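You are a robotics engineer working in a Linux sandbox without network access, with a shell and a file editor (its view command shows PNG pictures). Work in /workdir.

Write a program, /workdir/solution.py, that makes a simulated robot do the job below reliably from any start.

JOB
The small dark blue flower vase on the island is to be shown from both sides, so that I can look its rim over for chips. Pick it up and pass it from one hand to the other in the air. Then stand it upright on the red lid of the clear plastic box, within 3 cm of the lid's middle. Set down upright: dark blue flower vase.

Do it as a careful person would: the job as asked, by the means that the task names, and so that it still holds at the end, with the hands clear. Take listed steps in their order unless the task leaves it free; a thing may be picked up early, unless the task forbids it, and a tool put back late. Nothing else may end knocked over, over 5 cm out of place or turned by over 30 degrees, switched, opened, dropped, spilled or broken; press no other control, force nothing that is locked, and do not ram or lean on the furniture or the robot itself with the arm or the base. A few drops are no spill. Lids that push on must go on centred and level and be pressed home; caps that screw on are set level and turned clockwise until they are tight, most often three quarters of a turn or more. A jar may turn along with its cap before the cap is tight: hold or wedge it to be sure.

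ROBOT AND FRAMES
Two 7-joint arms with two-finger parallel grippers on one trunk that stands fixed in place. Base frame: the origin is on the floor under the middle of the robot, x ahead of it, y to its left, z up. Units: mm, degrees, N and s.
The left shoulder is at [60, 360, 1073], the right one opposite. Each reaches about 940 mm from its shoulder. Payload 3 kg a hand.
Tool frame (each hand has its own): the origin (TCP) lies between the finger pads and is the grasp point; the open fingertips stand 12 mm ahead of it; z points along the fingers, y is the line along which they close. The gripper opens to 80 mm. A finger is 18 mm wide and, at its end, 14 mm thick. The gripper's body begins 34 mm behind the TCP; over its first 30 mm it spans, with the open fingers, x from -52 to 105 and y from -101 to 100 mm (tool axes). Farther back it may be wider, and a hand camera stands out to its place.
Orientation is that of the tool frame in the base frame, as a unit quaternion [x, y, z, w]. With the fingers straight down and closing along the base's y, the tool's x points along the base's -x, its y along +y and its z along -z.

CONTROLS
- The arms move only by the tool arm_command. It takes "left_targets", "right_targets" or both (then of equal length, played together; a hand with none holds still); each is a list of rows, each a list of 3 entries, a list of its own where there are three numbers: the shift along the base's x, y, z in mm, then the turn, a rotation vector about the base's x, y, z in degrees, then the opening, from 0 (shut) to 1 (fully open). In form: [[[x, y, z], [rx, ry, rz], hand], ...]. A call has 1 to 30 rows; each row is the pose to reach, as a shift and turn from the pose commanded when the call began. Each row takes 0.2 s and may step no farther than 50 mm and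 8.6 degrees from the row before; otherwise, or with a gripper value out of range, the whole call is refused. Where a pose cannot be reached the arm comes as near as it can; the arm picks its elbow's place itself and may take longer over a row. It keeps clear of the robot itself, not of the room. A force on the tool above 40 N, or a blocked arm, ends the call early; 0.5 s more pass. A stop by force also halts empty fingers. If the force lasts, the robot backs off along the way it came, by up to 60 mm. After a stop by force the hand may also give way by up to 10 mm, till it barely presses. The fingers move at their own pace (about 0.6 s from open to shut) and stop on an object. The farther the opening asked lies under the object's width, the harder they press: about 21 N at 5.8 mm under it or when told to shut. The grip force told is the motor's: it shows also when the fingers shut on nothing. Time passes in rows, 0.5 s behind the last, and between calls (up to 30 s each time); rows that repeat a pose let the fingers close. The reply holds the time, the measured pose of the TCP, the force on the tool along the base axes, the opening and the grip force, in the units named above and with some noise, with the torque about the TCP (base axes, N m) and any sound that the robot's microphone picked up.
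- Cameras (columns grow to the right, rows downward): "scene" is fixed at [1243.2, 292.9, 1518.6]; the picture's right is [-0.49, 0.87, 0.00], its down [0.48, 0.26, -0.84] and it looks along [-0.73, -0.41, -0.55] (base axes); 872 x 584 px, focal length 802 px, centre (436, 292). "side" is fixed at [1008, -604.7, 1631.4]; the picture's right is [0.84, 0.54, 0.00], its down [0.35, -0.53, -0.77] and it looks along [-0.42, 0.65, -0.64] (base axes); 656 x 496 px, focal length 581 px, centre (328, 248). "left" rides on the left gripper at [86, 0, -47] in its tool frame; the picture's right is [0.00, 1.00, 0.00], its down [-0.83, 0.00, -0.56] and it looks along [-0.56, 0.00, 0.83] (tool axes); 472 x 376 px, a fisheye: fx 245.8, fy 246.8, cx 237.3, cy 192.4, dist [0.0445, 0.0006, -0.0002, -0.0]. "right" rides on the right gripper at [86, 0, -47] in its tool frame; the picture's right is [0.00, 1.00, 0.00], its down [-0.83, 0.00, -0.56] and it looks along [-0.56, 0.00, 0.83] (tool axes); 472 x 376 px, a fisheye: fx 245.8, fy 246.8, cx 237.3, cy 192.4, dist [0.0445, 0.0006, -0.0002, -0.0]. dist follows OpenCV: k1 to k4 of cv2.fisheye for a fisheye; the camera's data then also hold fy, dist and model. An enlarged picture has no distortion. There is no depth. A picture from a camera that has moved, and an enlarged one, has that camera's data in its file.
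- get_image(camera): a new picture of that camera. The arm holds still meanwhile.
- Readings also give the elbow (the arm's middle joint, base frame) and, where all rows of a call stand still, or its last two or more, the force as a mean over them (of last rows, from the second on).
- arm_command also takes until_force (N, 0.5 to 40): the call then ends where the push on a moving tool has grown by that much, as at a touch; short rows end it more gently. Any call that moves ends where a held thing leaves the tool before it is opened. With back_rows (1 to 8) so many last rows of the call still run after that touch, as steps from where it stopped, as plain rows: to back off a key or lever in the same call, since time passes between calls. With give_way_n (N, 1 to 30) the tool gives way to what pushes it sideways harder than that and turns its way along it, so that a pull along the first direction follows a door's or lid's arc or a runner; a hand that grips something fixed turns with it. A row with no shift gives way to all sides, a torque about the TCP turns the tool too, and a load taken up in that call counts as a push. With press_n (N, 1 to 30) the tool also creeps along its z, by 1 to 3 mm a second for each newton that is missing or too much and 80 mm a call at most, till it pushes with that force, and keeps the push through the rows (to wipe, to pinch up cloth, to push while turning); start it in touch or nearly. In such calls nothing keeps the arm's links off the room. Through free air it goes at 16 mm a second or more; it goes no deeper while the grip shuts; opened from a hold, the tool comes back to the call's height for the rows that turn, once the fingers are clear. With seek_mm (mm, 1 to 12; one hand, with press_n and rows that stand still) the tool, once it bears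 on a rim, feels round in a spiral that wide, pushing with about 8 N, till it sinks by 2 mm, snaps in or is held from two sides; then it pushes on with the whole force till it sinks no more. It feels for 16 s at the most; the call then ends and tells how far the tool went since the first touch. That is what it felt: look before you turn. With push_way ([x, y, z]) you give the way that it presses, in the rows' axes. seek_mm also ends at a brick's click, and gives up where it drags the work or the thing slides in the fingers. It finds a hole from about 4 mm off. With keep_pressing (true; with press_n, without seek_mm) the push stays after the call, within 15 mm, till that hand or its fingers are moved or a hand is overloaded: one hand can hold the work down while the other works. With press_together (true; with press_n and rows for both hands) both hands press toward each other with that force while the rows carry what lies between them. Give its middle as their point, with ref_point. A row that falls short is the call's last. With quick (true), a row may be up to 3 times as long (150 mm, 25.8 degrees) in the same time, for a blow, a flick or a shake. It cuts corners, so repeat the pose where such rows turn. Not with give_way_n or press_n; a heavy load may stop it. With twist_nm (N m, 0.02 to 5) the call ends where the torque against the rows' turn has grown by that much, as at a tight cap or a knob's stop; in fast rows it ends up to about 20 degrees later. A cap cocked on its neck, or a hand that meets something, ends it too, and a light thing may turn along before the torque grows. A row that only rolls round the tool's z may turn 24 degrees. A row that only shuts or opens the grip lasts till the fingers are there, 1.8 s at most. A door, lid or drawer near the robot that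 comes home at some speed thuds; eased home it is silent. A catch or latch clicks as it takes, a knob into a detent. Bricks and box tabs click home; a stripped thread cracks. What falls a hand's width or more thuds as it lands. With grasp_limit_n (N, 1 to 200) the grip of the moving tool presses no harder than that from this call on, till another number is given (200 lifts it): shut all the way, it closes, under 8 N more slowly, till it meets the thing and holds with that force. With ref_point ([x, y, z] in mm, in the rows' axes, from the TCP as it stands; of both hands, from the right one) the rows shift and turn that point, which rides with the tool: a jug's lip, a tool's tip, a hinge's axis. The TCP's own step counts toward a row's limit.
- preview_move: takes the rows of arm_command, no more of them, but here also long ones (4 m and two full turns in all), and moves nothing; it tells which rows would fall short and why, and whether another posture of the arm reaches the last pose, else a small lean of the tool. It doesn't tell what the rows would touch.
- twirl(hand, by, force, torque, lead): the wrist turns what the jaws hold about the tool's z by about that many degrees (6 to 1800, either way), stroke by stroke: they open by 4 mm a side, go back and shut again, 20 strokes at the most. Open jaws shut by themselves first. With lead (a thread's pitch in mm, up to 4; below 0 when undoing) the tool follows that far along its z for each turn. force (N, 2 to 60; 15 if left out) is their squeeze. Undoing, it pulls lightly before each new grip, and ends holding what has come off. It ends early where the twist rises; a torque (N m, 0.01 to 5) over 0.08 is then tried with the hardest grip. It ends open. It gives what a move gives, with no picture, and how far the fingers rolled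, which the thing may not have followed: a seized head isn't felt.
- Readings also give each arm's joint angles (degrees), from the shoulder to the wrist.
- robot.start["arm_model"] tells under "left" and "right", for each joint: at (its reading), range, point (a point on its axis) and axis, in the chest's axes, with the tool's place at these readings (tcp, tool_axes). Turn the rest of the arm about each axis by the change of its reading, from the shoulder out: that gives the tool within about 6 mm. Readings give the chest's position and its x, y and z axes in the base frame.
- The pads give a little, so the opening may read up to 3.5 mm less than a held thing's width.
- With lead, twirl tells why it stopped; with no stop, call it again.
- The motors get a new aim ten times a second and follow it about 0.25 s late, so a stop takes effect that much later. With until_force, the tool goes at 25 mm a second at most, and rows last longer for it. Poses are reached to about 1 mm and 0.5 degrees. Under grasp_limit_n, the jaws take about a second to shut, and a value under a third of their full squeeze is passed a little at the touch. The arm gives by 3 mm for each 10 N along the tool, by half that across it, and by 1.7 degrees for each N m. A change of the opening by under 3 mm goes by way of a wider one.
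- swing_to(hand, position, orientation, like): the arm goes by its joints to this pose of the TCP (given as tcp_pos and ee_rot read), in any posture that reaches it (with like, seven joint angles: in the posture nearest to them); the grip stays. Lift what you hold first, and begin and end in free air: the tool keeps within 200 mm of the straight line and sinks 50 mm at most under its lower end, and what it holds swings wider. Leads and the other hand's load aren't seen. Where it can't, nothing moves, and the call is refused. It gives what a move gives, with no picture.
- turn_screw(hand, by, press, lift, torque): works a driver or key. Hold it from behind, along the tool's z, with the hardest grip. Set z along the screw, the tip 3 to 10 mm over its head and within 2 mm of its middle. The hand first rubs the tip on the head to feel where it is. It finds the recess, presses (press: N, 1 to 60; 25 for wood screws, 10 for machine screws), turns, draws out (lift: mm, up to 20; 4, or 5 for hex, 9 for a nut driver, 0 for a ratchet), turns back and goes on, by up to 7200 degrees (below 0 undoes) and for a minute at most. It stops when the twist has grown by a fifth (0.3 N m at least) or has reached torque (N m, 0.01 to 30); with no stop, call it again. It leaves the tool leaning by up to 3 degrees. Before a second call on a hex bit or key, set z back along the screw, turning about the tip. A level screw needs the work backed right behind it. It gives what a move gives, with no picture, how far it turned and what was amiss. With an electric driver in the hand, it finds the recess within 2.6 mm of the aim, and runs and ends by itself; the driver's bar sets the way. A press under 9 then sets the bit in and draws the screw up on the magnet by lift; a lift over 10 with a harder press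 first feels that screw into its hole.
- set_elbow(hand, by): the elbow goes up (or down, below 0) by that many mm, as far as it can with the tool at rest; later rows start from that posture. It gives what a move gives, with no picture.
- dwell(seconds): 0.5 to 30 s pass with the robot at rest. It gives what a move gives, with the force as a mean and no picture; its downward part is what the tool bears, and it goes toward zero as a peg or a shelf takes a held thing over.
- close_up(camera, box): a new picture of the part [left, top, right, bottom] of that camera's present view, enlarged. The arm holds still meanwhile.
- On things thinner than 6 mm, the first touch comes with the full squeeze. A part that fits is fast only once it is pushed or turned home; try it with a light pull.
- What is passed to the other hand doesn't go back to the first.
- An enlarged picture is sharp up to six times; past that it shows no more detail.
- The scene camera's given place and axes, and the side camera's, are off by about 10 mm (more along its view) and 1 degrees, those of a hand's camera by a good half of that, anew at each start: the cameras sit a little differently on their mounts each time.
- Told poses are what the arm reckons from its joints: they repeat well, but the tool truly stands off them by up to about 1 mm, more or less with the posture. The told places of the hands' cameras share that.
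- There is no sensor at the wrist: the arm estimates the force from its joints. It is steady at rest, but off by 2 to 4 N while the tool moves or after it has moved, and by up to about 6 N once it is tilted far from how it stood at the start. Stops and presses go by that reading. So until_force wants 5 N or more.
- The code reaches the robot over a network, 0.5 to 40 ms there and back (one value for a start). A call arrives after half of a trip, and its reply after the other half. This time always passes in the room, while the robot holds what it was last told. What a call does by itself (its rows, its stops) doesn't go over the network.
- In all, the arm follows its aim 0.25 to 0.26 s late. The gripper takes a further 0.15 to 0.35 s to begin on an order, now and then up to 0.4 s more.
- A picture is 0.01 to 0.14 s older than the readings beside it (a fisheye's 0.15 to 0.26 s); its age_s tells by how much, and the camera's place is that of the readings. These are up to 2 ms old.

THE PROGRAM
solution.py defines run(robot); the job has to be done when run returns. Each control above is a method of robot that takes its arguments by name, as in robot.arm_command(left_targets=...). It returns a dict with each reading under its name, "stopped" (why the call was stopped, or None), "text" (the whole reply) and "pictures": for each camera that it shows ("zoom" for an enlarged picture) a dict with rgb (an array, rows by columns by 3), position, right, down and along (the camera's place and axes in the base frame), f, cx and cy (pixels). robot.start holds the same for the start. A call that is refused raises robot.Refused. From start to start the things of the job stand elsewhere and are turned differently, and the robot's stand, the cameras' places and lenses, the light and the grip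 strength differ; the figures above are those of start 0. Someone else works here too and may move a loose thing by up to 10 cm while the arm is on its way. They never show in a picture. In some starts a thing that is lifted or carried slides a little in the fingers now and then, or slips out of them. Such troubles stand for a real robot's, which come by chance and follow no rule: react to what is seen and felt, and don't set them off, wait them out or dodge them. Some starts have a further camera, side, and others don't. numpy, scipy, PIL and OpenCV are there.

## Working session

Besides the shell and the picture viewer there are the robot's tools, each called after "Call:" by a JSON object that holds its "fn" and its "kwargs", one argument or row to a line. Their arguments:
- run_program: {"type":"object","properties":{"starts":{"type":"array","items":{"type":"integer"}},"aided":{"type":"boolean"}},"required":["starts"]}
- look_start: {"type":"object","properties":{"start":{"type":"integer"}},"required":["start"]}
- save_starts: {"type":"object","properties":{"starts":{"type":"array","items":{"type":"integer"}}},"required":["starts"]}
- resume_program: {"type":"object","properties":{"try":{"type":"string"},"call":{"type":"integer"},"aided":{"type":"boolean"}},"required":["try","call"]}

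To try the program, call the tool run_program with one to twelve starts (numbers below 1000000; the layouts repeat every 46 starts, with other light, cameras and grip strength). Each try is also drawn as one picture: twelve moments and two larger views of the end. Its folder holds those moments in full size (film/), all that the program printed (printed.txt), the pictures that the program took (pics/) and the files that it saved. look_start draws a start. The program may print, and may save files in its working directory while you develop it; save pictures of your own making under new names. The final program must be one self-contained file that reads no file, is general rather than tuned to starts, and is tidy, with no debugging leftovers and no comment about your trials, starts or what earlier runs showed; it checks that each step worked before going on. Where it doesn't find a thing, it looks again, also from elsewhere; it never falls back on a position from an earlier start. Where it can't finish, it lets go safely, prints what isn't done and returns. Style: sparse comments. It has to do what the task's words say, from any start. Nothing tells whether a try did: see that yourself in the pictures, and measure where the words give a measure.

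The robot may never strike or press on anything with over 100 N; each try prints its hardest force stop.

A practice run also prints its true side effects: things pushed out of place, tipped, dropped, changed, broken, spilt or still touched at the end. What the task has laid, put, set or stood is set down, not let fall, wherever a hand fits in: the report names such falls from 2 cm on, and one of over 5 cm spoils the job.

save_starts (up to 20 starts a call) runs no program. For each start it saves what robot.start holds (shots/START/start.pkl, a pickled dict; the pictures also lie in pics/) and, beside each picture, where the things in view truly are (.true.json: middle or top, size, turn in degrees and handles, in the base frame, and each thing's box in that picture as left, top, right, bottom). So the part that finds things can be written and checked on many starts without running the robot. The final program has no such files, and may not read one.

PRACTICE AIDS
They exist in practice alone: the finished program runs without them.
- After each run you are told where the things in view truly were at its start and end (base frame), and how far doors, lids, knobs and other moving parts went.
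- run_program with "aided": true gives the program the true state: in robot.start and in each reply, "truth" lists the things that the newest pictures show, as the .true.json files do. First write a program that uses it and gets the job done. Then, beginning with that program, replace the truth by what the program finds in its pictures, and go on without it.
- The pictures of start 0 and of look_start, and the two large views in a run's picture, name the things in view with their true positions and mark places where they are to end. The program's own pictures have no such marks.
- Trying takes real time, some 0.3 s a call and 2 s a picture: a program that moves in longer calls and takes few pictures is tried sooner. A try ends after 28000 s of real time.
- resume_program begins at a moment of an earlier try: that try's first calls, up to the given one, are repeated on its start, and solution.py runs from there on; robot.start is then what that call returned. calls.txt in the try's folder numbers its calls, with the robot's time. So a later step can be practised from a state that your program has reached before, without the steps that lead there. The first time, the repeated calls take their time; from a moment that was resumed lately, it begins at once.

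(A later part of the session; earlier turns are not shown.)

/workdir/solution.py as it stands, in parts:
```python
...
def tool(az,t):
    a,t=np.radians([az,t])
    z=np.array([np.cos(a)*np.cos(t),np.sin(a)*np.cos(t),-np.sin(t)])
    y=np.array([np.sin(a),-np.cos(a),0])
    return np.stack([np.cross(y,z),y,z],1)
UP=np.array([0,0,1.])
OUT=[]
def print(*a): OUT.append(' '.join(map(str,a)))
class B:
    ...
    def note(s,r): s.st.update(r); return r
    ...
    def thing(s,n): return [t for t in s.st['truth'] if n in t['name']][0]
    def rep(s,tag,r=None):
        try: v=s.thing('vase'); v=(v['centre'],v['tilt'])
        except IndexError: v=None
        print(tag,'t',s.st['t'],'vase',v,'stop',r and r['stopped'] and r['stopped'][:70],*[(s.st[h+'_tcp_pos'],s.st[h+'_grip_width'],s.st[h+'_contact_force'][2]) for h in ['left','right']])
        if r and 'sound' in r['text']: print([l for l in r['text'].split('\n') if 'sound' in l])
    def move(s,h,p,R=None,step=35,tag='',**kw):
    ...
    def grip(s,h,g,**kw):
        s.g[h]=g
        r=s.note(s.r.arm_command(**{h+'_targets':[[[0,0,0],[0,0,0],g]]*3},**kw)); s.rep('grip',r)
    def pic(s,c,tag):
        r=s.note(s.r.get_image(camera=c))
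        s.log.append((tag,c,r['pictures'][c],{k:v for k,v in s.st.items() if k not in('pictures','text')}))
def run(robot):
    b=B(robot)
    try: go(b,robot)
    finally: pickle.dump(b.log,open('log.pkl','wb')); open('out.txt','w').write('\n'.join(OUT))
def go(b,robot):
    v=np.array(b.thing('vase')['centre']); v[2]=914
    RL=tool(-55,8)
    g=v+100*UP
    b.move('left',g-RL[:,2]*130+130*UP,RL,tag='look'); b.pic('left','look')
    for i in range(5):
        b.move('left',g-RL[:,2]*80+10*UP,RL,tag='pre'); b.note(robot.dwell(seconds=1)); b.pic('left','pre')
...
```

Call:
{"fn": "run_program", "kwargs": {
  "starts": [1,3,4,5,7,9,10,17,19,20,21,27],
  "aided": true
}}

```text
start 1: the program ran to its end; ended at 26 s after 26 calls; force stops 0; side effects: bud vase tipped; bud vase was dropped, not set down; picture: runs/006_start1/film.png
truly, at the start (base frame, mm): dark blue bud vase middle [860.0, 16.0, 972.0], turned -90.0 degrees; lid middle [820.0, -234.0, 973.0], turned -90.0 degrees
truly, at the end (base frame, mm): dark blue bud vase middle [732.0, -28.0, 936.0], turned -59.0 degrees; lid middle [820.0, -234.0, 973.0], turned -90.0 degrees; glass paperweight middle [1050.0, -114.0, 954.0], turned -90.0 degrees
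truly, parts that move: island utensil drawer slides from 0 (shut) to 360 (open) mm: 0 at the start, 0 to 0 on the way, 0 at the end; island spoon drawer slides from 0 (shut) to 360 (open) mm: 0 at the start, 0 to 0 on the way, 0 at the end

start 3: the program ran to its end; ended at 23 s after 26 calls; force stops 0; side effects: bud vase is still touched; picture: runs/006_start3/film.png
truly, at the start (base frame, mm): dark blue bud vase middle [810.0, 277.0, 972.0], turned -90.0 degrees; lid middle [770.0, 27.0, 973.0], turned -90.0 degrees
truly, at the end (base frame, mm): dark blue bud vase middle [800.0, 277.0, 1051.0], turned -120.0 degrees; lid middle [770.0, 27.0, 973.0], turned -90.0 degrees; food box middle [770.0, 27.0, 944.0], turned -90.0 degrees; glass paperweight middle [1000.0, 147.0, 954.0], turned -90.0 degrees; serving spoon middle [1120.0, 450.0, 925.0], turned -10.0 degrees
truly, parts that move: island utensil drawer slides from 0 (shut) to 360 (open) mm: 0 at the start, 0 to 0 on the way, 0 at the end

start 4: the program ran to its end; ended at 48 s after 40 calls; force stops 0; side effects: none; picture: runs/006_start4/film.png
truly, at the start (base frame, mm): dark blue bud vase middle [813.0, 100.0, 972.0], turned -90.0 degrees; lid middle [773.0, -150.0, 973.0], turned -90.0 degrees
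truly, at the end (base frame, mm): dark blue bud vase middle [773.0, -149.0, 1036.0], turned -136.0 degrees; lid middle [773.0, -150.0, 973.0], turned -90.0 degrees; food box middle [773.0, -150.0, 944.0], turned -90.0 degrees; glass paperweight middle [1003.0, -30.0, 954.0], turned -90.0 degrees; vent key middle [781.0, -552.0, 920.0], slid to -0.0 (shut 0.0, open 2.0)
truly, parts that move: island utensil drawer slides from 0 (shut) to 360 (open) mm: 0 at the start, 0 to 0 on the way, 0 at the end; island spoon drawer slides from 0 (shut) to 360 (open) mm: 0 at the start, 0 to 0 on the way, 0 at the end; vent key slides from 0 (shut) to 2 (open) mm: -0 at the start, -0 to -0 on the way, -0 at the end

start 5: the program ran to its end; ended at 45 s after 40 calls; force stops 0; side effects: none; picture: runs/006_start5/film.png
truly, at the start (base frame, mm): dark blue bud vase middle [760.0, 233.0, 972.0], turned -90.0 degrees; lid middle [720.0, -17.0, 973.0], turned -90.0 degrees; food box middle [720.0, -17.0, 944.0], turned -90.0 degrees
truly, at the end (base frame, mm): dark blue bud vase middle [706.0, -7.0, 1036.0], turned -128.0 degrees; lid middle [720.0, -17.0, 973.0], turned -90.0 degrees; food box middle [720.0, -17.0, 944.0], turned -90.0 degrees; glass paperweight middle [950.0, 103.0, 954.0], turned -90.0 degrees; vent key middle [681.0, -502.0, 920.0], slid to -0.0 (shut 0.0, open 2.0); serving spoon middle [1070.0, 500.0, 925.0], turned -10.0 degrees
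truly, parts that move: island utensil drawer slides from 0 (shut) to 360 (open) mm: 0 at the start, 0 to 0 on the way, 0 at the end; vent key slides from 0 (shut) to 2 (open) mm: -0 at the start, -0 to -0 on the way, -0 at the end

start 7: the program ran to its end; ended at 46 s after 40 calls; force stops 0; side effects: none; picture: runs/006_start7/film.png
truly, at the start (base frame, mm): dark blue bud vase middle [810.0, 176.0, 972.0], turned -90.0 degrees; lid middle [770.0, -74.0, 973.0], turned -90.0 degrees; food box middle [770.0, -74.0, 944.0], turned -90.0 degrees
truly, at the end (base frame, mm): dark blue bud vase middle [771.0, -72.0, 1036.0], turned -134.0 degrees; lid middle [770.0, -74.0, 973.0], turned -90.0 degrees; food box middle [770.0, -74.0, 944.0], turned -90.0 degrees; glass paperweight middle [1000.0, 46.0, 954.0], turned -90.0 degrees; vent key middle [731.0, -552.0, 920.0], slid to -0.0 (shut 0.0, open 2.0)
truly, parts that move: island utensil drawer slides from 0 (shut) to 360 (open) mm: 0 at the start, 0 to 0 on the way, 0 at the end; vent key slides from 0 (shut) to 2 (open) mm: -0 at the start, -0 to -0 on the way, -0 at the end

start 9: the program ran to its end; ended at 46 s after 40 calls; force stops 0; side effects: none; picture: runs/006_start9/film.png
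truly, at the start (base frame, mm): dark blue bud vase middle [760.0, 102.0, 972.0], turned -90.0 degrees; lid middle [720.0, -148.0, 973.0], turned -90.0 degrees; food box middle [720.0, -148.0, 944.0], turned -90.0 degrees
truly, at the end (base frame, mm): dark blue bud vase middle [706.0, -139.0, 1036.0], turned -128.0 degrees; lid middle [720.0, -148.0, 973.0], turned -90.0 degrees; food box middle [720.0, -148.0, 944.0], turned -90.0 degrees; glass paperweight middle [950.0, -28.0, 954.0], turned -90.0 degrees; vent key middle [681.0, -602.0, 920.0], slid to -0.0 (shut 0.0, open 2.0)
truly, parts that move: island utensil drawer slides from 0 (shut) to 360 (open) mm: 0 at the start, 0 to 0 on the way, 0 at the end; vent key slides from 0 (shut) to 2 (open) mm: -0 at the start, -0 to -0 on the way, -0 at the end

start 10: the program ran to its end; ended at 23 s after 26 calls; force stops 0; side effects: none; picture: runs/006_start10/film.png
truly, at the start (base frame, mm): dark blue bud vase middle [810.0, 258.0, 972.0], turned -90.0 degrees; lid middle [770.0, 8.0, 973.0], turned -90.0 degrees; food box middle [770.0, 8.0, 944.0], turned -90.0 degrees
truly, at the end (base frame, mm): dark blue bud vase middle [808.0, 256.0, 972.0], turned -84.0 degrees; lid middle [770.0, 8.0, 973.0], turned -90.0 degrees; food box middle [770.0, 8.0, 944.0], turned -90.0 degrees; glass paperweight middle [1000.0, 128.0, 954.0], turned -90.0 degrees; serving spoon middle [1120.0, 450.0, 925.0], turned -10.0 degrees; wooden spoon middle [1120.0, 520.0, 922.0], turned -5.0 degrees
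truly, parts that move: island utensil drawer slides from 0 (shut) to 360 (open) mm: 0 at the start, 0 to 0 on the way, 0 at the end

start 17: the program ran to its end; ended at 47 s after 43 calls; force stops 0; side effects: none; picture: runs/006_start17/film.png
truly, at the start (base frame, mm): dark blue bud vase middle [717.0, 50.0, 972.0], turned -90.0 degrees; lid middle [677.0, -200.0, 973.0], turned -90.0 degrees; food box middle [677.0, -200.0, 944.0], turned -90.0 degrees
truly, at the end (base frame, mm): dark blue bud vase middle [667.0, 36.0, 972.0], turned -123.0 degrees; lid middle [677.0, -200.0, 973.0], turned -90.0 degrees; food box middle [677.0, -200.0, 944.0], turned -90.0 degrees; glass paperweight middle [907.0, -80.0, 954.0], turned -90.0 degrees; vent key middle [681.0, -602.0, 920.0], slid to -0.0 (shut 0.0, open 2.0)
truly, parts that move: island utensil drawer slides from 0 (shut) to 360 (open) mm: 0 at the start, 0 to 0 on the way, 0 at the end; island spoon drawer slides from 0 (shut) to 360 (open) mm: 0 at the start, 0 to 0 on the way, 0 at the end; vent key slides from 0 (shut) to 2 (open) mm: -0 at the start, -0 to -0 on the way, -0 at the end

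start 19: the program ran to its end; ended at 48 s after 40 calls; force stops 0; side effects: none; picture: runs/006_start19/film.png
truly, at the start (base frame, mm): dark blue bud vase middle [915.0, 100.0, 972.0], turned -90.0 degrees; lid middle [875.0, -150.0, 973.0], turned -90.0 degrees; food box middle [875.0, -150.0, 944.0], turned -90.0 degrees
truly, at the end (base frame, mm): dark blue bud vase middle [877.0, -150.0, 1036.0], turned -134.0 degrees; lid middle [875.0, -150.0, 973.0], turned -90.0 degrees; food box middle [875.0, -150.0, 944.0], turned -90.0 degrees; vent key middle [731.0, -552.0, 920.0], slid to -0.0 (shut 0.0, open 2.0); glass paperweight middle [1105.0, -30.0, 954.0], turned -90.0 degrees
truly, parts that move: island utensil drawer slides from 0 (shut) to 360 (open) mm: 0 at the start, 0 to 0 on the way, 0 at the end; island spoon drawer slides from 0 (shut) to 360 (open) mm: 0 at the start, 0 to 0 on the way, 0 at the end; vent key slides from 0 (shut) to 2 (open) mm: -0 at the start, -0 to -0 on the way, -0 at the end

start 20: the program ran to its end; ended at 46 s after 40 calls; force stops 0; side effects: none; picture: runs/006_start20/film.png
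truly, at the start (base frame, mm): dark blue bud vase middle [810.0, -22.0, 972.0], turned -90.0 degrees; lid middle [770.0, -272.0, 973.0], turned -90.0 degrees; food box middle [770.0, -272.0, 944.0], turned -90.0 degrees; vent key middle [731.0, -552.0, 920.0], slid to -0.0 (shut 0.0, open 2.0)
truly, at the end (base frame, mm): dark blue bud vase middle [772.0, -272.0, 1036.0], turned -134.0 degrees; lid middle [770.0, -272.0, 973.0], turned -90.0 degrees; food box middle [770.0, -272.0, 944.0], turned -90.0 degrees; vent key middle [731.0, -552.0, 920.0], slid to -0.0 (shut 0.0, open 2.0); glass paperweight middle [1000.0, -152.0, 954.0], turned -90.0 degrees
truly, parts that move: vent key slides from 0 (shut) to 2 (open) mm: -0 at the start, -0 to -0 on the way, -0 at the end; island utensil drawer slides from 0 (shut) to 360 (open) mm: 0 at the start, 0 to 0 on the way, 0 at the end; island spoon drawer slides from 0 (shut) to 360 (open) mm: 0 at the start, 0 to 0 on the way, 0 at the end

start 21: the program ran to its end; ended at 24 s after 26 calls; force stops 0; side effects: bud vase is still touched; picture: runs/006_start21/film.png
truly, at the start (base frame, mm): dark blue bud vase middle [810.0, 303.0, 972.0], turned -90.0 degrees; lid middle [770.0, 53.0, 973.0], turned -90.0 degrees; food box middle [770.0, 53.0, 944.0], turned -90.0 degrees
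truly, at the end (base frame, mm): dark blue bud vase middle [801.0, 303.0, 1054.0], turned -117.0 degrees; lid middle [770.0, 53.0, 973.0], turned -90.0 degrees; food box middle [770.0, 53.0, 944.0], turned -90.0 degrees; glass paperweight middle [1000.0, 173.0, 954.0], turned -90.0 degrees; serving spoon middle [1120.0, 500.0, 925.0], turned -10.0 degrees
truly, parts that move: island utensil drawer slides from 0 (shut) to 360 (open) mm: 0 at the start, 0 to 0 on the way, 0 at the end

start 27: the program ran to its end; ended at 48 s after 43 calls; force stops 0; side effects: none; picture: runs/006_start27/film.png
truly, at the start (base frame, mm): dark blue bud vase middle [921.0, 150.0, 972.0], turned -90.0 degrees; lid middle [881.0, -100.0, 973.0], turned -90.0 degrees; food box middle [881.0, -100.0, 944.0], turned -90.0 degrees; vent key middle [781.0, -502.0, 920.0], slid to -0.0 (shut 0.0, open 2.0)
truly, at the end (base frame, mm): dark blue bud vase middle [881.0, -99.0, 1036.0], turned -134.0 degrees; lid middle [881.0, -100.0, 973.0], turned -90.0 degrees; food box middle [881.0, -100.0, 944.0], turned -90.0 degrees; vent key middle [781.0, -502.0, 920.0], slid to -0.0 (shut 0.0, open 2.0); glass paperweight middle [1111.0, 20.0, 954.0], turned -90.0 degrees
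truly, parts that move: vent key slides from 0 (shut) to 2 (open) mm: -0 at the start, -0 to -0 on the way, -0 at the end; island utensil drawer slides from 0 (shut) to 360 (open) mm: 0 at the start, 0 to 0 on the way, 0 at the end; island spoon drawer slides from 0 (shut) to 360 (open) mm: 0 at the start, 0 to 0 on the way, 0 at the end
```

```bash
cd /workdir; ls runs/006_start1; for s in 1 10 17 5 9; do echo "== $s"; sed 's/stop None//; s/\.0,/,/g; s/\.0\]/]/g' runs/006_start$s/out.txt | cut -c1-175; echo; done; echo == 3; tail -4 runs/006_start3/out.txt
```

```text
calls.txt
film
film.png
log.pkl
out.txt
pics
printed.txt
solution.py
== 1
look left err 1.1 0.3 t 4.2 vase ([860, 16, 972], 0)  ([787.2, 121.1, 1162], 79.9, -0.1) ([429.1, -293.6, 1268.5], 79.9, 0.2)
pre left err 0.7 0.5 t 5.6 vase ([860, 16, 972], 0)  ([814.3, 80.4, 1034.8], 79.9, -0.8) ([429.2, -293.9, 1268.5], 79.9, -0.6)
pre2 left err 1.1 0.3 t 8.0 vase ([860, 16, 972], 0)  ([833.6, 53.2, 1020.2], 79.9, -0.1) ([429, -293.5, 1268.5], 79.9, -0.5)
in left err 0.9 0.3 t 10.3 vase ([860, 16, 972], 0)  ([859.8, 15.1, 1013.8], 79.9, -1.0) ([429.1, -293.7, 1268.5], 79.9, -1.3)
grip t 12.3 vase ([860, 16, 972], 0)  ([859.9, 15.2, 1014.1], 28.1, -0.3) ([429.1, -293.7, 1268.4], 79.9, -1.0)
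lift left err 1.0 0.2 t 13.4 vase ([861, 17, 1002], 0)  ([861, 16.3, 1044], 28.1, -3.1) ([429.4, -293.7, 1268.3], 79.9, -0.5)
ho left err 1.6 0.3 t 15.4 vase ([732, -28, 936], 103) stop stopped in row 6 (left hand): the held thing left the tool; the comman ([799.4, 17.2, 1093.2], 0, -1.5) ([429.2, -2
rlook right err 1.0 0.5 t 19.1 vase ([732, -28, 936], 103)  ([799.1, 16.9, 1093.2], 0, -2.0) ([786.8, -133.6, 1203.7], 79.9, -2.7)
rpre right err 1.4 0.5 t 20.8 vase ([732, -28, 936], 103)  ([799.5, 17.4, 1092.9], 0, -2.3) ([793, -62.3, 1076.1], 79.9, -2.1)
rin right err 0.7 0.1 t 24.5 vase ([732, -28, 936], 103)  ([799.4, 17, 1093], 0, -2.2) ([799.9, 15.3, 1060.1], 79.9, -1.5)
grip t 26.3 vase ([732, -28, 936], 103)  ([799.4, 17, 1093.1], 0, -2.4) ([799.7, 15.5, 1060.3], 0, -0.4)

== 10
look left err 0.8 0.2 t 4.2 vase ([810, 258, 972], 0)  ([736.3, 362.9, 1161.6], 80.1, 0.8) ([477.6, -85.4, 1264.1], 80.1, -0.5)
pre left err 0.8 0.4 t 5.7 vase ([810, 258, 972], 0)  ([764.8, 323.6, 1035], 80.1, 0.3) ([477.6, -85.7, 1264.3], 80.1, 0.0)
pre2 left err 0.4 0.2 t 8.2 vase ([810, 258, 972], 0)  ([784.1, 294.5, 1020.4], 80.1, 1.6) ([477.4, -85.4, 1264.1], 80.1, -1.1)
in left err 0.2 0.2 t 10.6 vase ([810, 258, 972], 0)  ([810.1, 257.8, 1014], 80.1, 1.8) ([477.5, -85.3, 1264.1], 80.1, -0.9)
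grip t 12.3 vase ([810, 258, 972], 0)  ([810.3, 257.7, 1014.2], 27.9, 2.0) ([477.6, -85.3, 1264.1], 80.1, -0.9)
lift left err 0.2 0.2 t 13.5 vase ([809, 257, 981], 1)  ([810.1, 258.1, 1043.9], 30.4, -0.6) ([477.7, -85.2, 1264], 80.1, 0.1)
ho left err 29.6 17.9 t 14.7 vase ([808, 256, 972], 0) stop stopped in row 3 (left hand): the held thing left the tool; the comman ([805.9, 257.7, 1065], 0, 1.9) ([478, -84.5,
rlook right err 1.1 0.1 t 18.6 vase ([808, 256, 972], 0)  ([806, 257.5, 1064.8], 0, 1.9) ([787.1, 108.1, 1203.2], 80.1, 1.4)
rpre right err 2.8 0.2 t 20.2 vase ([808, 256, 972], 0)  ([805.9, 256.7, 1065.2], 0, -0.2) ([791.8, 178.6, 1079.5], 80.1, 0.2)
rin right err 74.3 0.3 t 21.1 vase ([808, 256, 972], 0)  ([805.9, 256.8, 1065.1], 0, 1.4) ([792.1, 185.9, 1076], 80.1, 0.6)
grip t 23.0 vase ([808, 256, 972], 0)  ([806, 256.9, 1065], 0, 0.7) ([792.4, 185.8, 1075.5], 0, 0.5)

== 17
look left err 0.7 0.1 t 4.2 vase ([717, 50, 972], 0)  ([643, 155.8, 1161.5], 80, 1.9) ([511.9, -265.2, 1297], 80, 0.1)
pre left err 1.0 0.3 t 5.5 vase ([672, 36, 972], 0)  ([671.2, 114.2, 1035.8], 80, 1.3) ([511.7, -265.2, 1297.2], 80, 1.6)
pre left err 0.7 0.1 t 8.0 vase ([665, 34, 972], 0)  ([619.4, 99.5, 1035.5], 80, 1.4) ([512.1, -265.2, 1296.9], 80, 1.0)
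pre2 left err 0.5 0.3 t 10.4 vase ([665, 34, 972], 0)  ([639.4, 70.5, 1019.8], 80, 0.2) ([511.8, -265.1, 1297], 80, 0.6)
in left err 0.6 0.4 t 12.7 vase ([665, 34, 972], 0)  ([664.6, 33.8, 1014.4], 80, 0.5) ([511.9, -265, 1297], 80, 1.4)
grip t 14.8 vase ([665, 34, 972], 0)  ([664.7, 33.8, 1014.4], 28.1, 0.5) ([512, -265.1, 1296.9], 80, 1.6)
lift left err 0.7 0.0 t 16.0 vase ([666, 34, 1001], 0)  ([665.7, 34, 1044], 28.1, -1.6) ([512.2, -265.1, 1296.9], 80, 1.4)
ho left err 0.8 0.4 t 17.3 vase ([665, 33, 1051], 0)  ([664.4, 33.4, 1094], 28.1, -3.2) ([511.9, -265.1, 1297], 80, 1.4)
rlook right err 0.6 0.4 t 21.0 vase ([665, 34, 1051], 0)  ([664.5, 33.6, 1093.6], 28.1, -0.7) ([651.5, -114.6, 1203.3], 80, -3.1)
rpre right err 0.7 0.4 t 22.6 vase ([665, 34, 1051], 0)  ([664.6, 33.6, 1093.6], 28.1, -3.1) ([658.3, -45.6, 1076.3], 80, -2.0)
rin right err 0.9 0.2 t 26.4 vase ([665, 34, 1051], 0)  ([664.6, 33.6, 1093.4], 28.1, -1.0) ([665.8, 34.3, 1060.3], 80, -1.7)
grip t 28.1 vase ([665, 34, 1051], 0)  ([664.6, 33.6, 1093.4], 28.1, -2.1) ([665.7, 34.3, 1060.6], 41.2, -2.0)
grip t 29.5 vase ([668, 36, 972], 1) stop stopped in row 2 (right hand): the held thing left the tool; the comma ([664.7, 33.3, 1094.5], 80, 0.6) ([665.6, 34.2, 1060.6], 0, -3
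lout left err 0.6 0.3 t 31.2 vase ([667, 36, 972], 0)  ([656.2, 132.4, 1107.4], 80, 0.0) ([665.7, 34, 1060.4], 0, -2.5)
dwell t 36.7 vase ([667, 36, 972], 0)  ([656.4, 132.5, 1107.3], 80, 0.9) ([665.6, 34.1, 1060.5], 0, -2.6)
over right err 0.3 0.1 t 39.6 vase ([667, 36, 972], 0)  ([656.4, 132.5, 1107.2], 80, -1.0) ([676.9, -200.3, 1067], 0, -1.9)
down right err 0.5 0.1 t 42.2 vase ([667, 36, 972], 0)  ([656.4, 132.5, 1107.3], 80, -0.8) ([676.5, -199.9, 1038.9], 0, -1.5)
grip t 44.1 vase ([667, 36, 972], 0)  ([656.4, 132.5, 1107.3], 80, -0.8) ([676.5, -199.9, 1038.9], 79.8, -1.7)
out right err 0.8 0.1 t 45.8 vase ([667, 36, 972], 0)  ([656.4, 132.6, 1107.2], 80, -0.7) ([646.6, -284.1, 1046.7], 79.8, -1.3)
up right err 0.8 0.2 t 47.1 vase ([667, 36, 972], 0)  ([656.3, 132.6, 1107.4], 80, -1.0) ([632.3, -321.5, 1149.8], 79.8, -1.5)

== 5
look left err 0.8 0.2 t 4.2 vase ([760, 233, 972], 0)  ([686.3, 339, 1162.6], 80, -0.3) ([477.2, -87.5, 1301.5], 80, -1.1)
pre left err 0.5 0.3 t 5.7 vase ([760, 233, 972], 0)  ([714.4, 297.6, 1034.7], 80, -0.8) ([477.4, -87.7, 1301.5], 80, -0.9)
pre2 left err 0.6 0.4 t 8.1 vase ([760, 233, 972], 0)  ([734.5, 269.4, 1020.9], 80, -1.0) ([477, -87.5, 1301.5], 80, 0.0)
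in left err 0.8 0.4 t 10.4 vase ([760, 233, 972], 0)  ([760.4, 233.2, 1013.3], 80, 0.4) ([477.2, -87.5, 1301.5], 80, -0.7)
grip t 12.3 vase ([760, 233, 972], 0)  ([760.3, 233, 1013.2], 28.1, 0.2) ([477.2, -87.5, 1301.5], 80, -0.1)
lift left err 0.3 0.2 t 13.7 vase ([760, 233, 1002], 0)  ([759.9, 233.2, 1043.8], 28.1, -3.3) ([477.4, -87.5, 1301.4], 80, 1.1)
ho left err 0.5 0.3 t 15.0 vase ([760, 233, 1053], 0)  ([759.6, 232.8, 1093.9], 28.1, -3.3) ([477.3, -87.4, 1301.5], 80, -0.3)
rlook right err 0.2 0.2 t 18.7 vase ([760, 233, 1053], 0)  ([759.7, 232.7, 1094.6], 28.1, -2.0) ([747.1, 84.3, 1203.1], 80, -3.1)
rpre right err 0.7 0.1 t 20.4 vase ([760, 233, 1053], 0)  ([759.7, 233.1, 1094.4], 28.1, -1.5) ([753.3, 154.3, 1077.1], 80, -4.4)
rin right err 1.4 0.2 t 24.1 vase ([760, 233, 1053], 0)  ([759.7, 232.7, 1094.5], 28.1, -0.7) ([759.7, 231.8, 1059.3], 80, -1.5)
grip t 25.9 vase ([760, 233, 1053], 0)  ([759.6, 232.7, 1094.4], 28.1, -0.7) ([759.9, 231.8, 1059.5], 42.8, -1.1)
grip t 27.6 vase ([760, 233, 1053], 0)  ([759.8, 232.8, 1094.4], 80, 0.3) ([759.9, 231.8, 1059.4], 42.8, -1.7)
lout left err 0.8 0.2 t 29.3 vase ([760, 233, 1053], 0)  ([750.9, 331.1, 1107.5], 80, -0.3) ([760, 231.7, 1059.3], 42.8, -3.9)
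dwell t 34.9 vase ([760, 233, 1053], 0)  ([751, 331.4, 1107.4], 80, -0.9) ([759.9, 231.8, 1059.6], 42.8, -4.5)
over right err 0.8 0.1 t 38.0 vase ([720, -16, 1060], 0)  ([751.1, 331.6, 1107.2], 80, -1.2) ([719.4, -16.6, 1066.7], 42.8, -5.6)
down right err 2.7 0.3 t 40.5 vase ([721, -16, 1036], 0)  ([750.8, 331.5, 1107.5], 80, 0.4) ([720.2, -16.6, 1041.7], 42.8, -0.8)
grip t 42.4 vase ([706, -7, 1036], 0)  ([750.9, 331.5, 1107.4], 80, 0.8) ([720.3, -16.5, 1041.7], 79.6, -3.9)
out right err 2.2 0.2 t 44.1 vase ([706, -7, 1036], 0)  ([750.9, 331.6, 1107.3], 80, 0.8) ([689.2, -100.7, 1047.4], 79.6, -3.0)
up right err 1.1 0.3 t 45.5 vase ([706, -7, 1036], 0)  ([752, 331.2, 1107.9], 80, -1.2) ([676.1, -139, 1150.4], 79.6, -3.3)

== 9
look left err 0.8 0.1 t 4.2 vase ([760, 102, 972], 0)  ([686.2, 208.2, 1162.3], 79.9, 1.3) ([474.2, -252.8, 1287.6], 79.9, -1.4)
pre left err 1.1 0.3 t 5.6 vase ([760, 102, 972], 0)  ([714.2, 166.2, 1035.9], 79.9, 1.2) ([473.6, -253, 1287.9], 79.9, -0.4)
pre2 left err 1.1 0.5 t 8.0 vase ([760, 102, 972], 0)  ([734.5, 138.8, 1021.3], 79.9, 2.2) ([473.9, -252.9, 1287.7], 79.9, -0.5)
in left err 1.0 0.2 t 10.4 vase ([760, 102, 972], 0)  ([760, 101.6, 1013.1], 79.9, 0.6) ([474, -252.8, 1287.6], 79.9, -1.3)
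grip t 12.3 vase ([760, 102, 972], 0)  ([760, 101.5, 1012.9], 27.7, 1.2) ([474.1, -252.9, 1287.6], 79.9, -1.2)
lift left err 0.4 0.1 t 13.7 vase ([760, 102, 1003], 0)  ([759.8, 101.8, 1044.3], 27.7, -0.4) ([474.2, -252.9, 1287.6], 79.9, -1.2)
ho left err 1.0 0.2 t 15.0 vase ([760, 103, 1053], 0)  ([760, 103, 1093.9], 27.7, 0.8) ([474, -252.9, 1287.6], 79.9, -0.4)
rlook right err 1.0 0.3 t 18.9 vase ([760, 102, 1052], 0)  ([760, 102.7, 1093.7], 27.7, 0.1) ([747.6, -46.6, 1203.8], 79.9, -0.1)
rpre right err 0.9 0.2 t 20.4 vase ([760, 102, 1053], 0)  ([759.6, 102.5, 1093.5], 27.7, -0.1) ([752.3, 22.3, 1076.6], 79.9, 0.5)
rin right err 0.9 0.2 t 24.3 vase ([760, 102, 1052], 0)  ([759.8, 102.5, 1093.4], 27.7, -1.2) ([760.5, 101.9, 1059.3], 79.9, 1.3)
grip t 26.4 vase ([760, 102, 1053], 1)  ([759.8, 102.6, 1093.4], 27.7, -0.7) ([760.3, 101.8, 1059.4], 42.6, 1.7)
grip t 28.2 vase ([760, 102, 1052], 0)  ([759.9, 102.5, 1093.5], 79.9, 0.4) ([760.3, 101.8, 1059.2], 42.2, 1.5)
lout left err 1.0 0.4 t 29.9 vase ([760, 102, 1052], 0)  ([751.5, 200.9, 1108.9], 79.9, 1.6) ([760.2, 102.1, 1059.2], 42.2, 1.7)
dwell t 35.4 vase ([760, 102, 1052], 0)  ([751.7, 200.6, 1108], 79.9, 1.6) ([760.3, 101.9, 1059.2], 42.2, 1.8)
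over right err 1.3 0.4 t 38.6 vase ([720, -147, 1061], 0)  ([751.6, 200.9, 1108.1], 79.9, 0.1) ([719.5, -147.5, 1068.1], 42.2, -1.1)
down right err 3.7 0.1 t 41.3 vase ([721, -148, 1036], 0) stop stopped in row 10 (right hand): the force on the tool changed by as mu ([751.6, 200.8, 1108.2], 79.9, -1.8) ([72
grip t 42.9 vase ([706, -139, 1036], 0)  ([751.6, 200.8, 1108.2], 79.9, -2.0) ([721, -148.2, 1042.6], 79.9, 0.4)
out right err 0.3 0.1 t 44.7 vase ([706, -139, 1036], 0)  ([751.7, 200.4, 1108.1], 79.9, -1.0) ([690.1, -232.6, 1050.3], 79.9, -2.0)
up right err 0.7 0.3 t 46.1 vase ([706, -139, 1036], 0)  ([751.8, 200.6, 1107.9], 79.9, -0.9) ([676.4, -270, 1154.5], 79.9, -2.2)

== 3
rlook right err 0.7 0.4 t 19.1 vase ([800.0, 277.0, 1051.0], 0) stop None ([800.0, 277.2, 1093.4], 28.0, 3.6) ([787.6, 128.0, 1202.8], 80.0, -2.0)
rpre right err 18.0 0.4 t 20.6 vase ([800.0, 277.0, 1051.0], 0) stop None ([800.0, 277.3, 1093.3], 28.0, 0.9) ([791.0, 189.3, 1092.8], 80.0, -0.6)
rin right err 93.0 0.4 t 21.4 vase ([800.0, 276.0, 1051.0], 0) stop None ([800.0, 277.0, 1093.4], 28.0, 1.7) ([790.6, 190.3, 1092.4], 80.0, -1.3)
grip t 23.2 vase ([800.0, 277.0, 1051.0], 0) stop None ([800.0, 277.1, 1093.4], 28.0, 2.4) ([790.6, 190.2, 1092.2], 0.0, -0.6)
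```

```bash
cd /workdir; cat runs/006_start9/calls.txt | tail -12; tail -5 runs/006_start9/out.txt; ls runs/006_start9/film; tail -6 runs/006_start4/out.txt;  tail -6 runs/006_start7/out.txt
```

```text
29 29.9 s get_image
30 29.9 s get_image
31 35.4 s dwell
32 38.6 s arm_command
33 38.6 s get_image
34 38.6 s get_image
35 41.3 s arm_command
36 42.9 s arm_command
37 44.7 s arm_command
38 44.7 s get_image
39 46.1 s arm_command
40 46.1 s get_image
over right err 1.3 0.4 t 38.6 vase ([720.0, -147.0, 1061.0], 0) stop None ([751.6, 200.9, 1108.1], 79.9, 0.1) ([719.5, -147.5, 1068.1], 42.2, -1.1)
down right err 3.7 0.1 t 41.3 vase ([721.0, -148.0, 1036.0], 0) stop stopped in row 10 (right hand): the force on the tool changed by as mu ([751.6, 200.8, 1108.2], 79.9, -1.8) ([721.0, -148.2, 1042.6], 42.2, 0.6)
grip t 42.9 vase ([706.0, -139.0, 1036.0], 0) stop None ([751.6, 200.8, 1108.2], 79.9, -2.0) ([721.0, -148.2, 1042.6], 79.9, 0.4)
out right err 0.3 0.1 t 44.7 vase ([706.0, -139.0, 1036.0], 0) stop None ([751.7, 200.4, 1108.1], 79.9, -1.0) ([690.1, -232.6, 1050.3], 79.9, -2.0)
up right err 0.7 0.3 t 46.1 vase ([706.0, -139.0, 1036.0], 0) stop None ([751.8, 200.6, 1107.9], 79.9, -0.9) ([676.4, -270.0, 1154.5], 79.9, -2.2)00_0s.png
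01_6s.png
02_12s.png
03_12s.png
04_19s.png
05_24s.png
06_24s.png
07_30s.png
08_35s.png
09_35s.png
10_41s.png
11_46s.png
dwell t 37.7 vase ([799.0, 100.0, 1047.0], 1) stop None ([791.7, 198.2, 1108.6], 80.0, -2.8) ([799.4, 99.7, 1059.5], 39.4, -0.5)
over right err 0.4 0.3 t 41.3 vase ([773.0, -150.0, 1049.0], 2) stop None ([791.7, 198.1, 1108.6], 80.0, -2.7) ([773.2, -150.0, 1067.3], 35.5, -4.7)
down right err 14.9 0.1 t 43.4 vase ([773.0, -150.0, 1036.0], 1) stop stopped in row 7 (right hand): the force on the tool changed by as muc ([791.7, 198.3, 1108.6], 80.0, -3.0) ([773.0, -149.7, 1053.9], 35.5, 0.3)
grip t 45.2 vase ([773.0, -149.0, 1036.0], 0) stop None ([791.7, 198.4, 1108.6], 80.0, -2.5) ([773.0, -149.6, 1053.9], 79.6, 0.3)
out right err 0.7 0.1 t 46.9 vase ([773.0, -149.0, 1036.0], 0) stop None ([791.7, 198.4, 1108.6], 80.0, -2.6) ([742.3, -233.4, 1061.2], 79.6, -1.3)
up right err 0.8 0.2 t 48.3 vase ([773.0, -149.0, 1036.0], 0) stop None ([791.8, 198.5, 1108.5], 80.0, -3.8) ([729.3, -271.3, 1165.0], 79.6, -3.5)dwell t 35.4 vase ([800.0, 177.0, 1053.0], 1) stop None ([791.3, 274.5, 1107.8], 80.0, 1.5) ([799.5, 175.1, 1058.7], 43.5, -1.4)
over right err 1.2 0.6 t 38.6 vase ([771.0, -73.0, 1056.0], 2) stop None ([791.4, 274.7, 1107.7], 80.0, 0.2) ([770.3, -73.5, 1068.0], 39.4, -2.9)
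down right err 8.6 0.3 t 41.1 vase ([771.0, -73.0, 1036.0], 1) stop stopped in row 10 (right hand): the force on the tool changed by as mu ([791.4, 274.8, 1107.9], 80.0, 0.3) ([770.5, -73.8, 1047.6], 39.4, -0.9)
grip t 42.9 vase ([771.0, -72.0, 1036.0], 0) stop None ([791.4, 274.7, 1107.9], 80.0, -0.1) ([770.5, -73.8, 1047.6], 79.5, -1.5)
out right err 0.5 0.3 t 44.8 vase ([771.0, -72.0, 1036.0], 0) stop None ([791.5, 274.8, 1107.8], 80.0, 0.7) ([739.9, -158.4, 1055.8], 79.5, -1.7)
up right err 0.9 0.2 t 46.1 vase ([771.0, -72.0, 1036.0], 0) stop None ([791.4, 274.8, 1107.8], 80.0, 1.0) ([725.6, -195.3, 1159.1], 79.5, -3.2)
```

View /workdir/runs/006_start9/film.png

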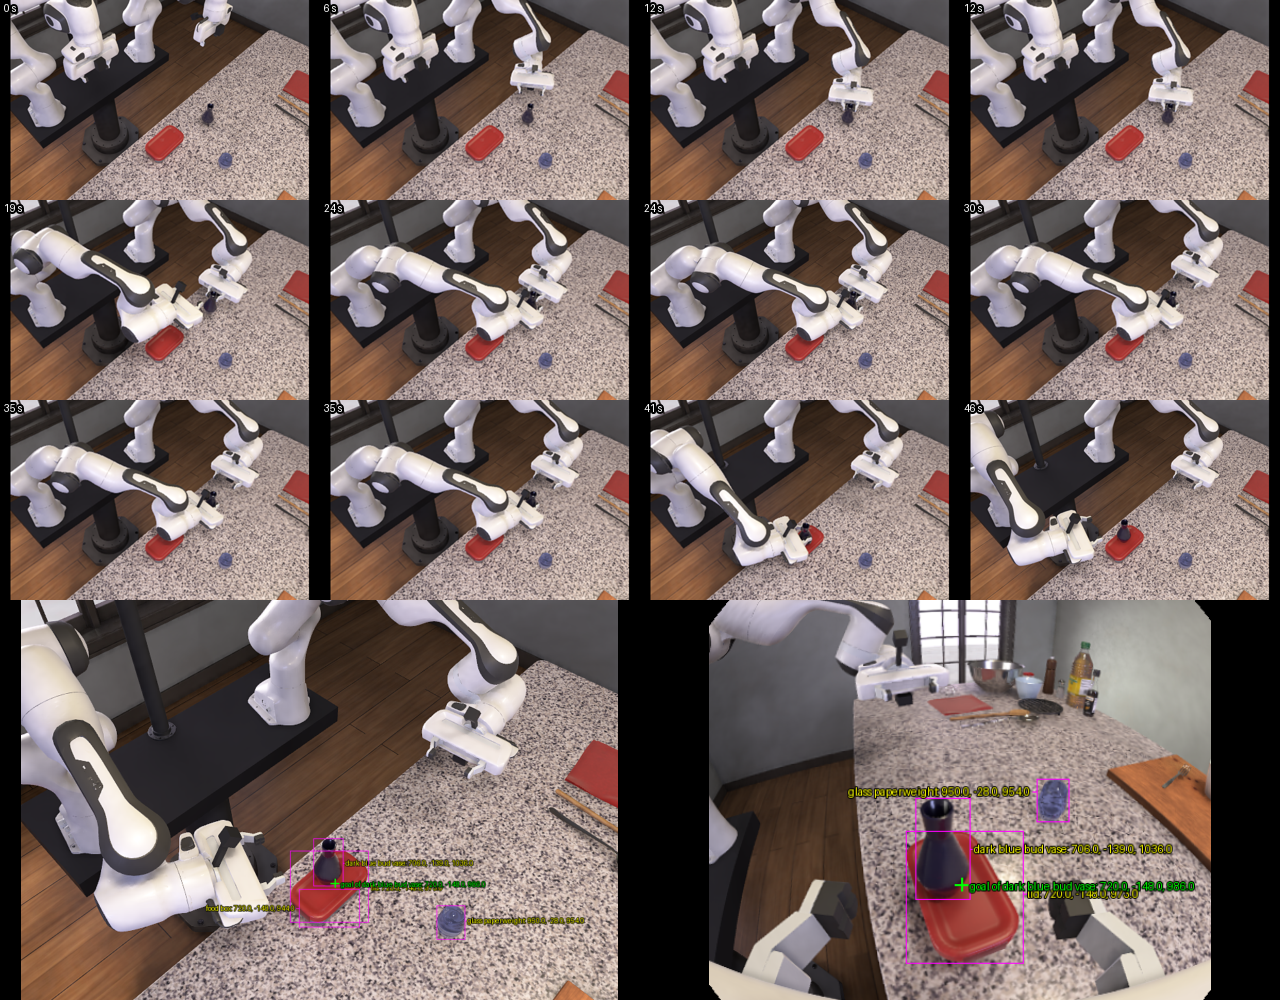

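```bash
cd /workdir; cp solution.py dev/aided1.py; python3 - <<'E'
s=open('/workdir/solution.py').read()
s=s[:s.index('def run(robot)')].replace("def print(*a): OUT.append(' '.join(map(str,a)))","")
s+='''
def run(robot):
    b=B(robot)
    b.pic('right','a')
    b.rep('start')
    for w in [46,50,56,64,80]:
        b.grip('right',w/80)
        b.pic('right','a')
    b.note(robot.dwell(seconds=2)); b.rep('dwell')
'''
open('/workdir/solution.py','w').write(s)
E
```

```text
(no output)
```

Call:
{"fn": "resume_program", "kwargs": {
  "try": "006_start9",
  "call": 35,
  "aided": true
}}

```text
start 9: the program ran to its end; ended at 52 s after 12 calls; force stops 0; side effects: none; picture: runs/007_start9/film.png
truly, at the start (base frame, mm): dark blue bud vase middle [760.0, 102.0, 972.0], turned -90.0 degrees; lid middle [720.0, -148.0, 973.0], turned -90.0 degrees; food box middle [720.0, -148.0, 944.0], turned -90.0 degrees
truly, at the end (base frame, mm): dark blue bud vase middle [720.0, -146.0, 1036.0], turned -133.0 degrees; lid middle [720.0, -148.0, 973.0], turned -90.0 degrees; food box middle [720.0, -148.0, 944.0], turned -90.0 degrees; glass paperweight middle [950.0, -28.0, 954.0], turned -90.0 degrees; island spoon drawer middle [803.0, -290.0, 755.0], slid to 0.0 (shut 0.0, open 360.0); island utensil drawer middle [804.0, 170.0, 755.0], slid to 0.0 (shut 0.0, open 360.0)
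truly, parts that move: island utensil drawer slides from 0 (shut) to 360 (open) mm: 0 at the start, 0 to 0 on the way, 0 at the end; island spoon drawer slides from 0 (shut) to 360 (open) mm: 0 at the start, 0 to 0 on the way, 0 at the end
start t 41.3 vase ([721.0, -148.0, 1036.0], 0) stop None ([751.5, 200.7, 1108.5], 79.9, -1.8) ([721.1, -148.1, 1042.7], 42.2, 0.6)
grip t 42.5 vase ([720.0, -146.0, 1036.0], 0) stop None ([751.4, 200.7, 1108.5], 79.9, -2.1) ([721.0, -148.1, 1042.8], 46.2, 0.6)
grip t 44.1 vase ([720.0, -146.0, 1036.0], 0) stop None ([751.5, 200.7, 1108.5], 79.9, -1.7) ([721.0, -148.1, 1042.8], 50.2, 0.3)
grip t 45.5 vase ([720.0, -146.0, 1036.0], 0) stop None ([751.5, 200.6, 1108.5], 79.9, -1.7) ([721.0, -148.1, 1042.8], 56.4, 0.2)
grip t 47.0 vase ([720.0, -146.0, 1036.0], 0) stop None ([751.5, 200.6, 1108.5], 79.9, -2.0) ([721.0, -148.0, 1042.8], 64.4, -0.1)
grip t 49.0 vase ([720.0, -146.0, 1036.0], 0) stop None ([751.5, 200.6, 1108.5], 79.9, -1.5) ([721.0, -148.0, 1042.8], 79.9, -0.1)
dwell t 51.5 vase ([720.0, -146.0, 1036.0], 0) stop None ([751.5, 200.6, 1108.5], 79.9, -1.4) ([721.0, -148.0, 1042.8], 79.9, -0.1)
```

```bash
cd /workdir; python3 - <<'E'
s=open('/workdir/dev/aided1.py').read()
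s=s[:s.index('def run(robot)')].replace("def print(*a): OUT.append(' '.join(map(str,a)))","")
open('/workdir/dev/base.py','w').write(s)
s+='''
def run(robot):
    b=B(robot)
    b.note(robot.get_image(camera='left'))
    RL=tool(-55,8)
    v=np.array(b.thing('vase')['centre']); v[2]=914
    g=v+100*UP
    b.move('left',g-RL[:,2]*130+130*UP,RL,tag='look')
    for h in [30,45,60,80]:
        for i in range(3):
            b.move('left',g-RL[:,2]*80+10*UP,RL,tag='pre'); b.note(robot.dwell(seconds=1))
            if b.thing('vase')['tilt']>10: return
            v=np.array(b.thing('vase')['centre']); v[2]=914; g2=v+100*UP
            if np.linalg.norm(g2-g)<2: break
            g=g2
        b.move('left',g-RL[:,2]*45,RL,tag='pre2')
        b.move('left',g,RL,step=12,tag='in')
        b.grip('left',0)
        b.move('left',g+h*UP,step=8,tag='lift')
        b.grip('left',1)
        r=b.note(robot.dwell(seconds=2)); b.rep('DROPPED %d'%h,r)
'''
open('/workdir/solution.py','w').write(s)
E
```

```text
(no output)
```

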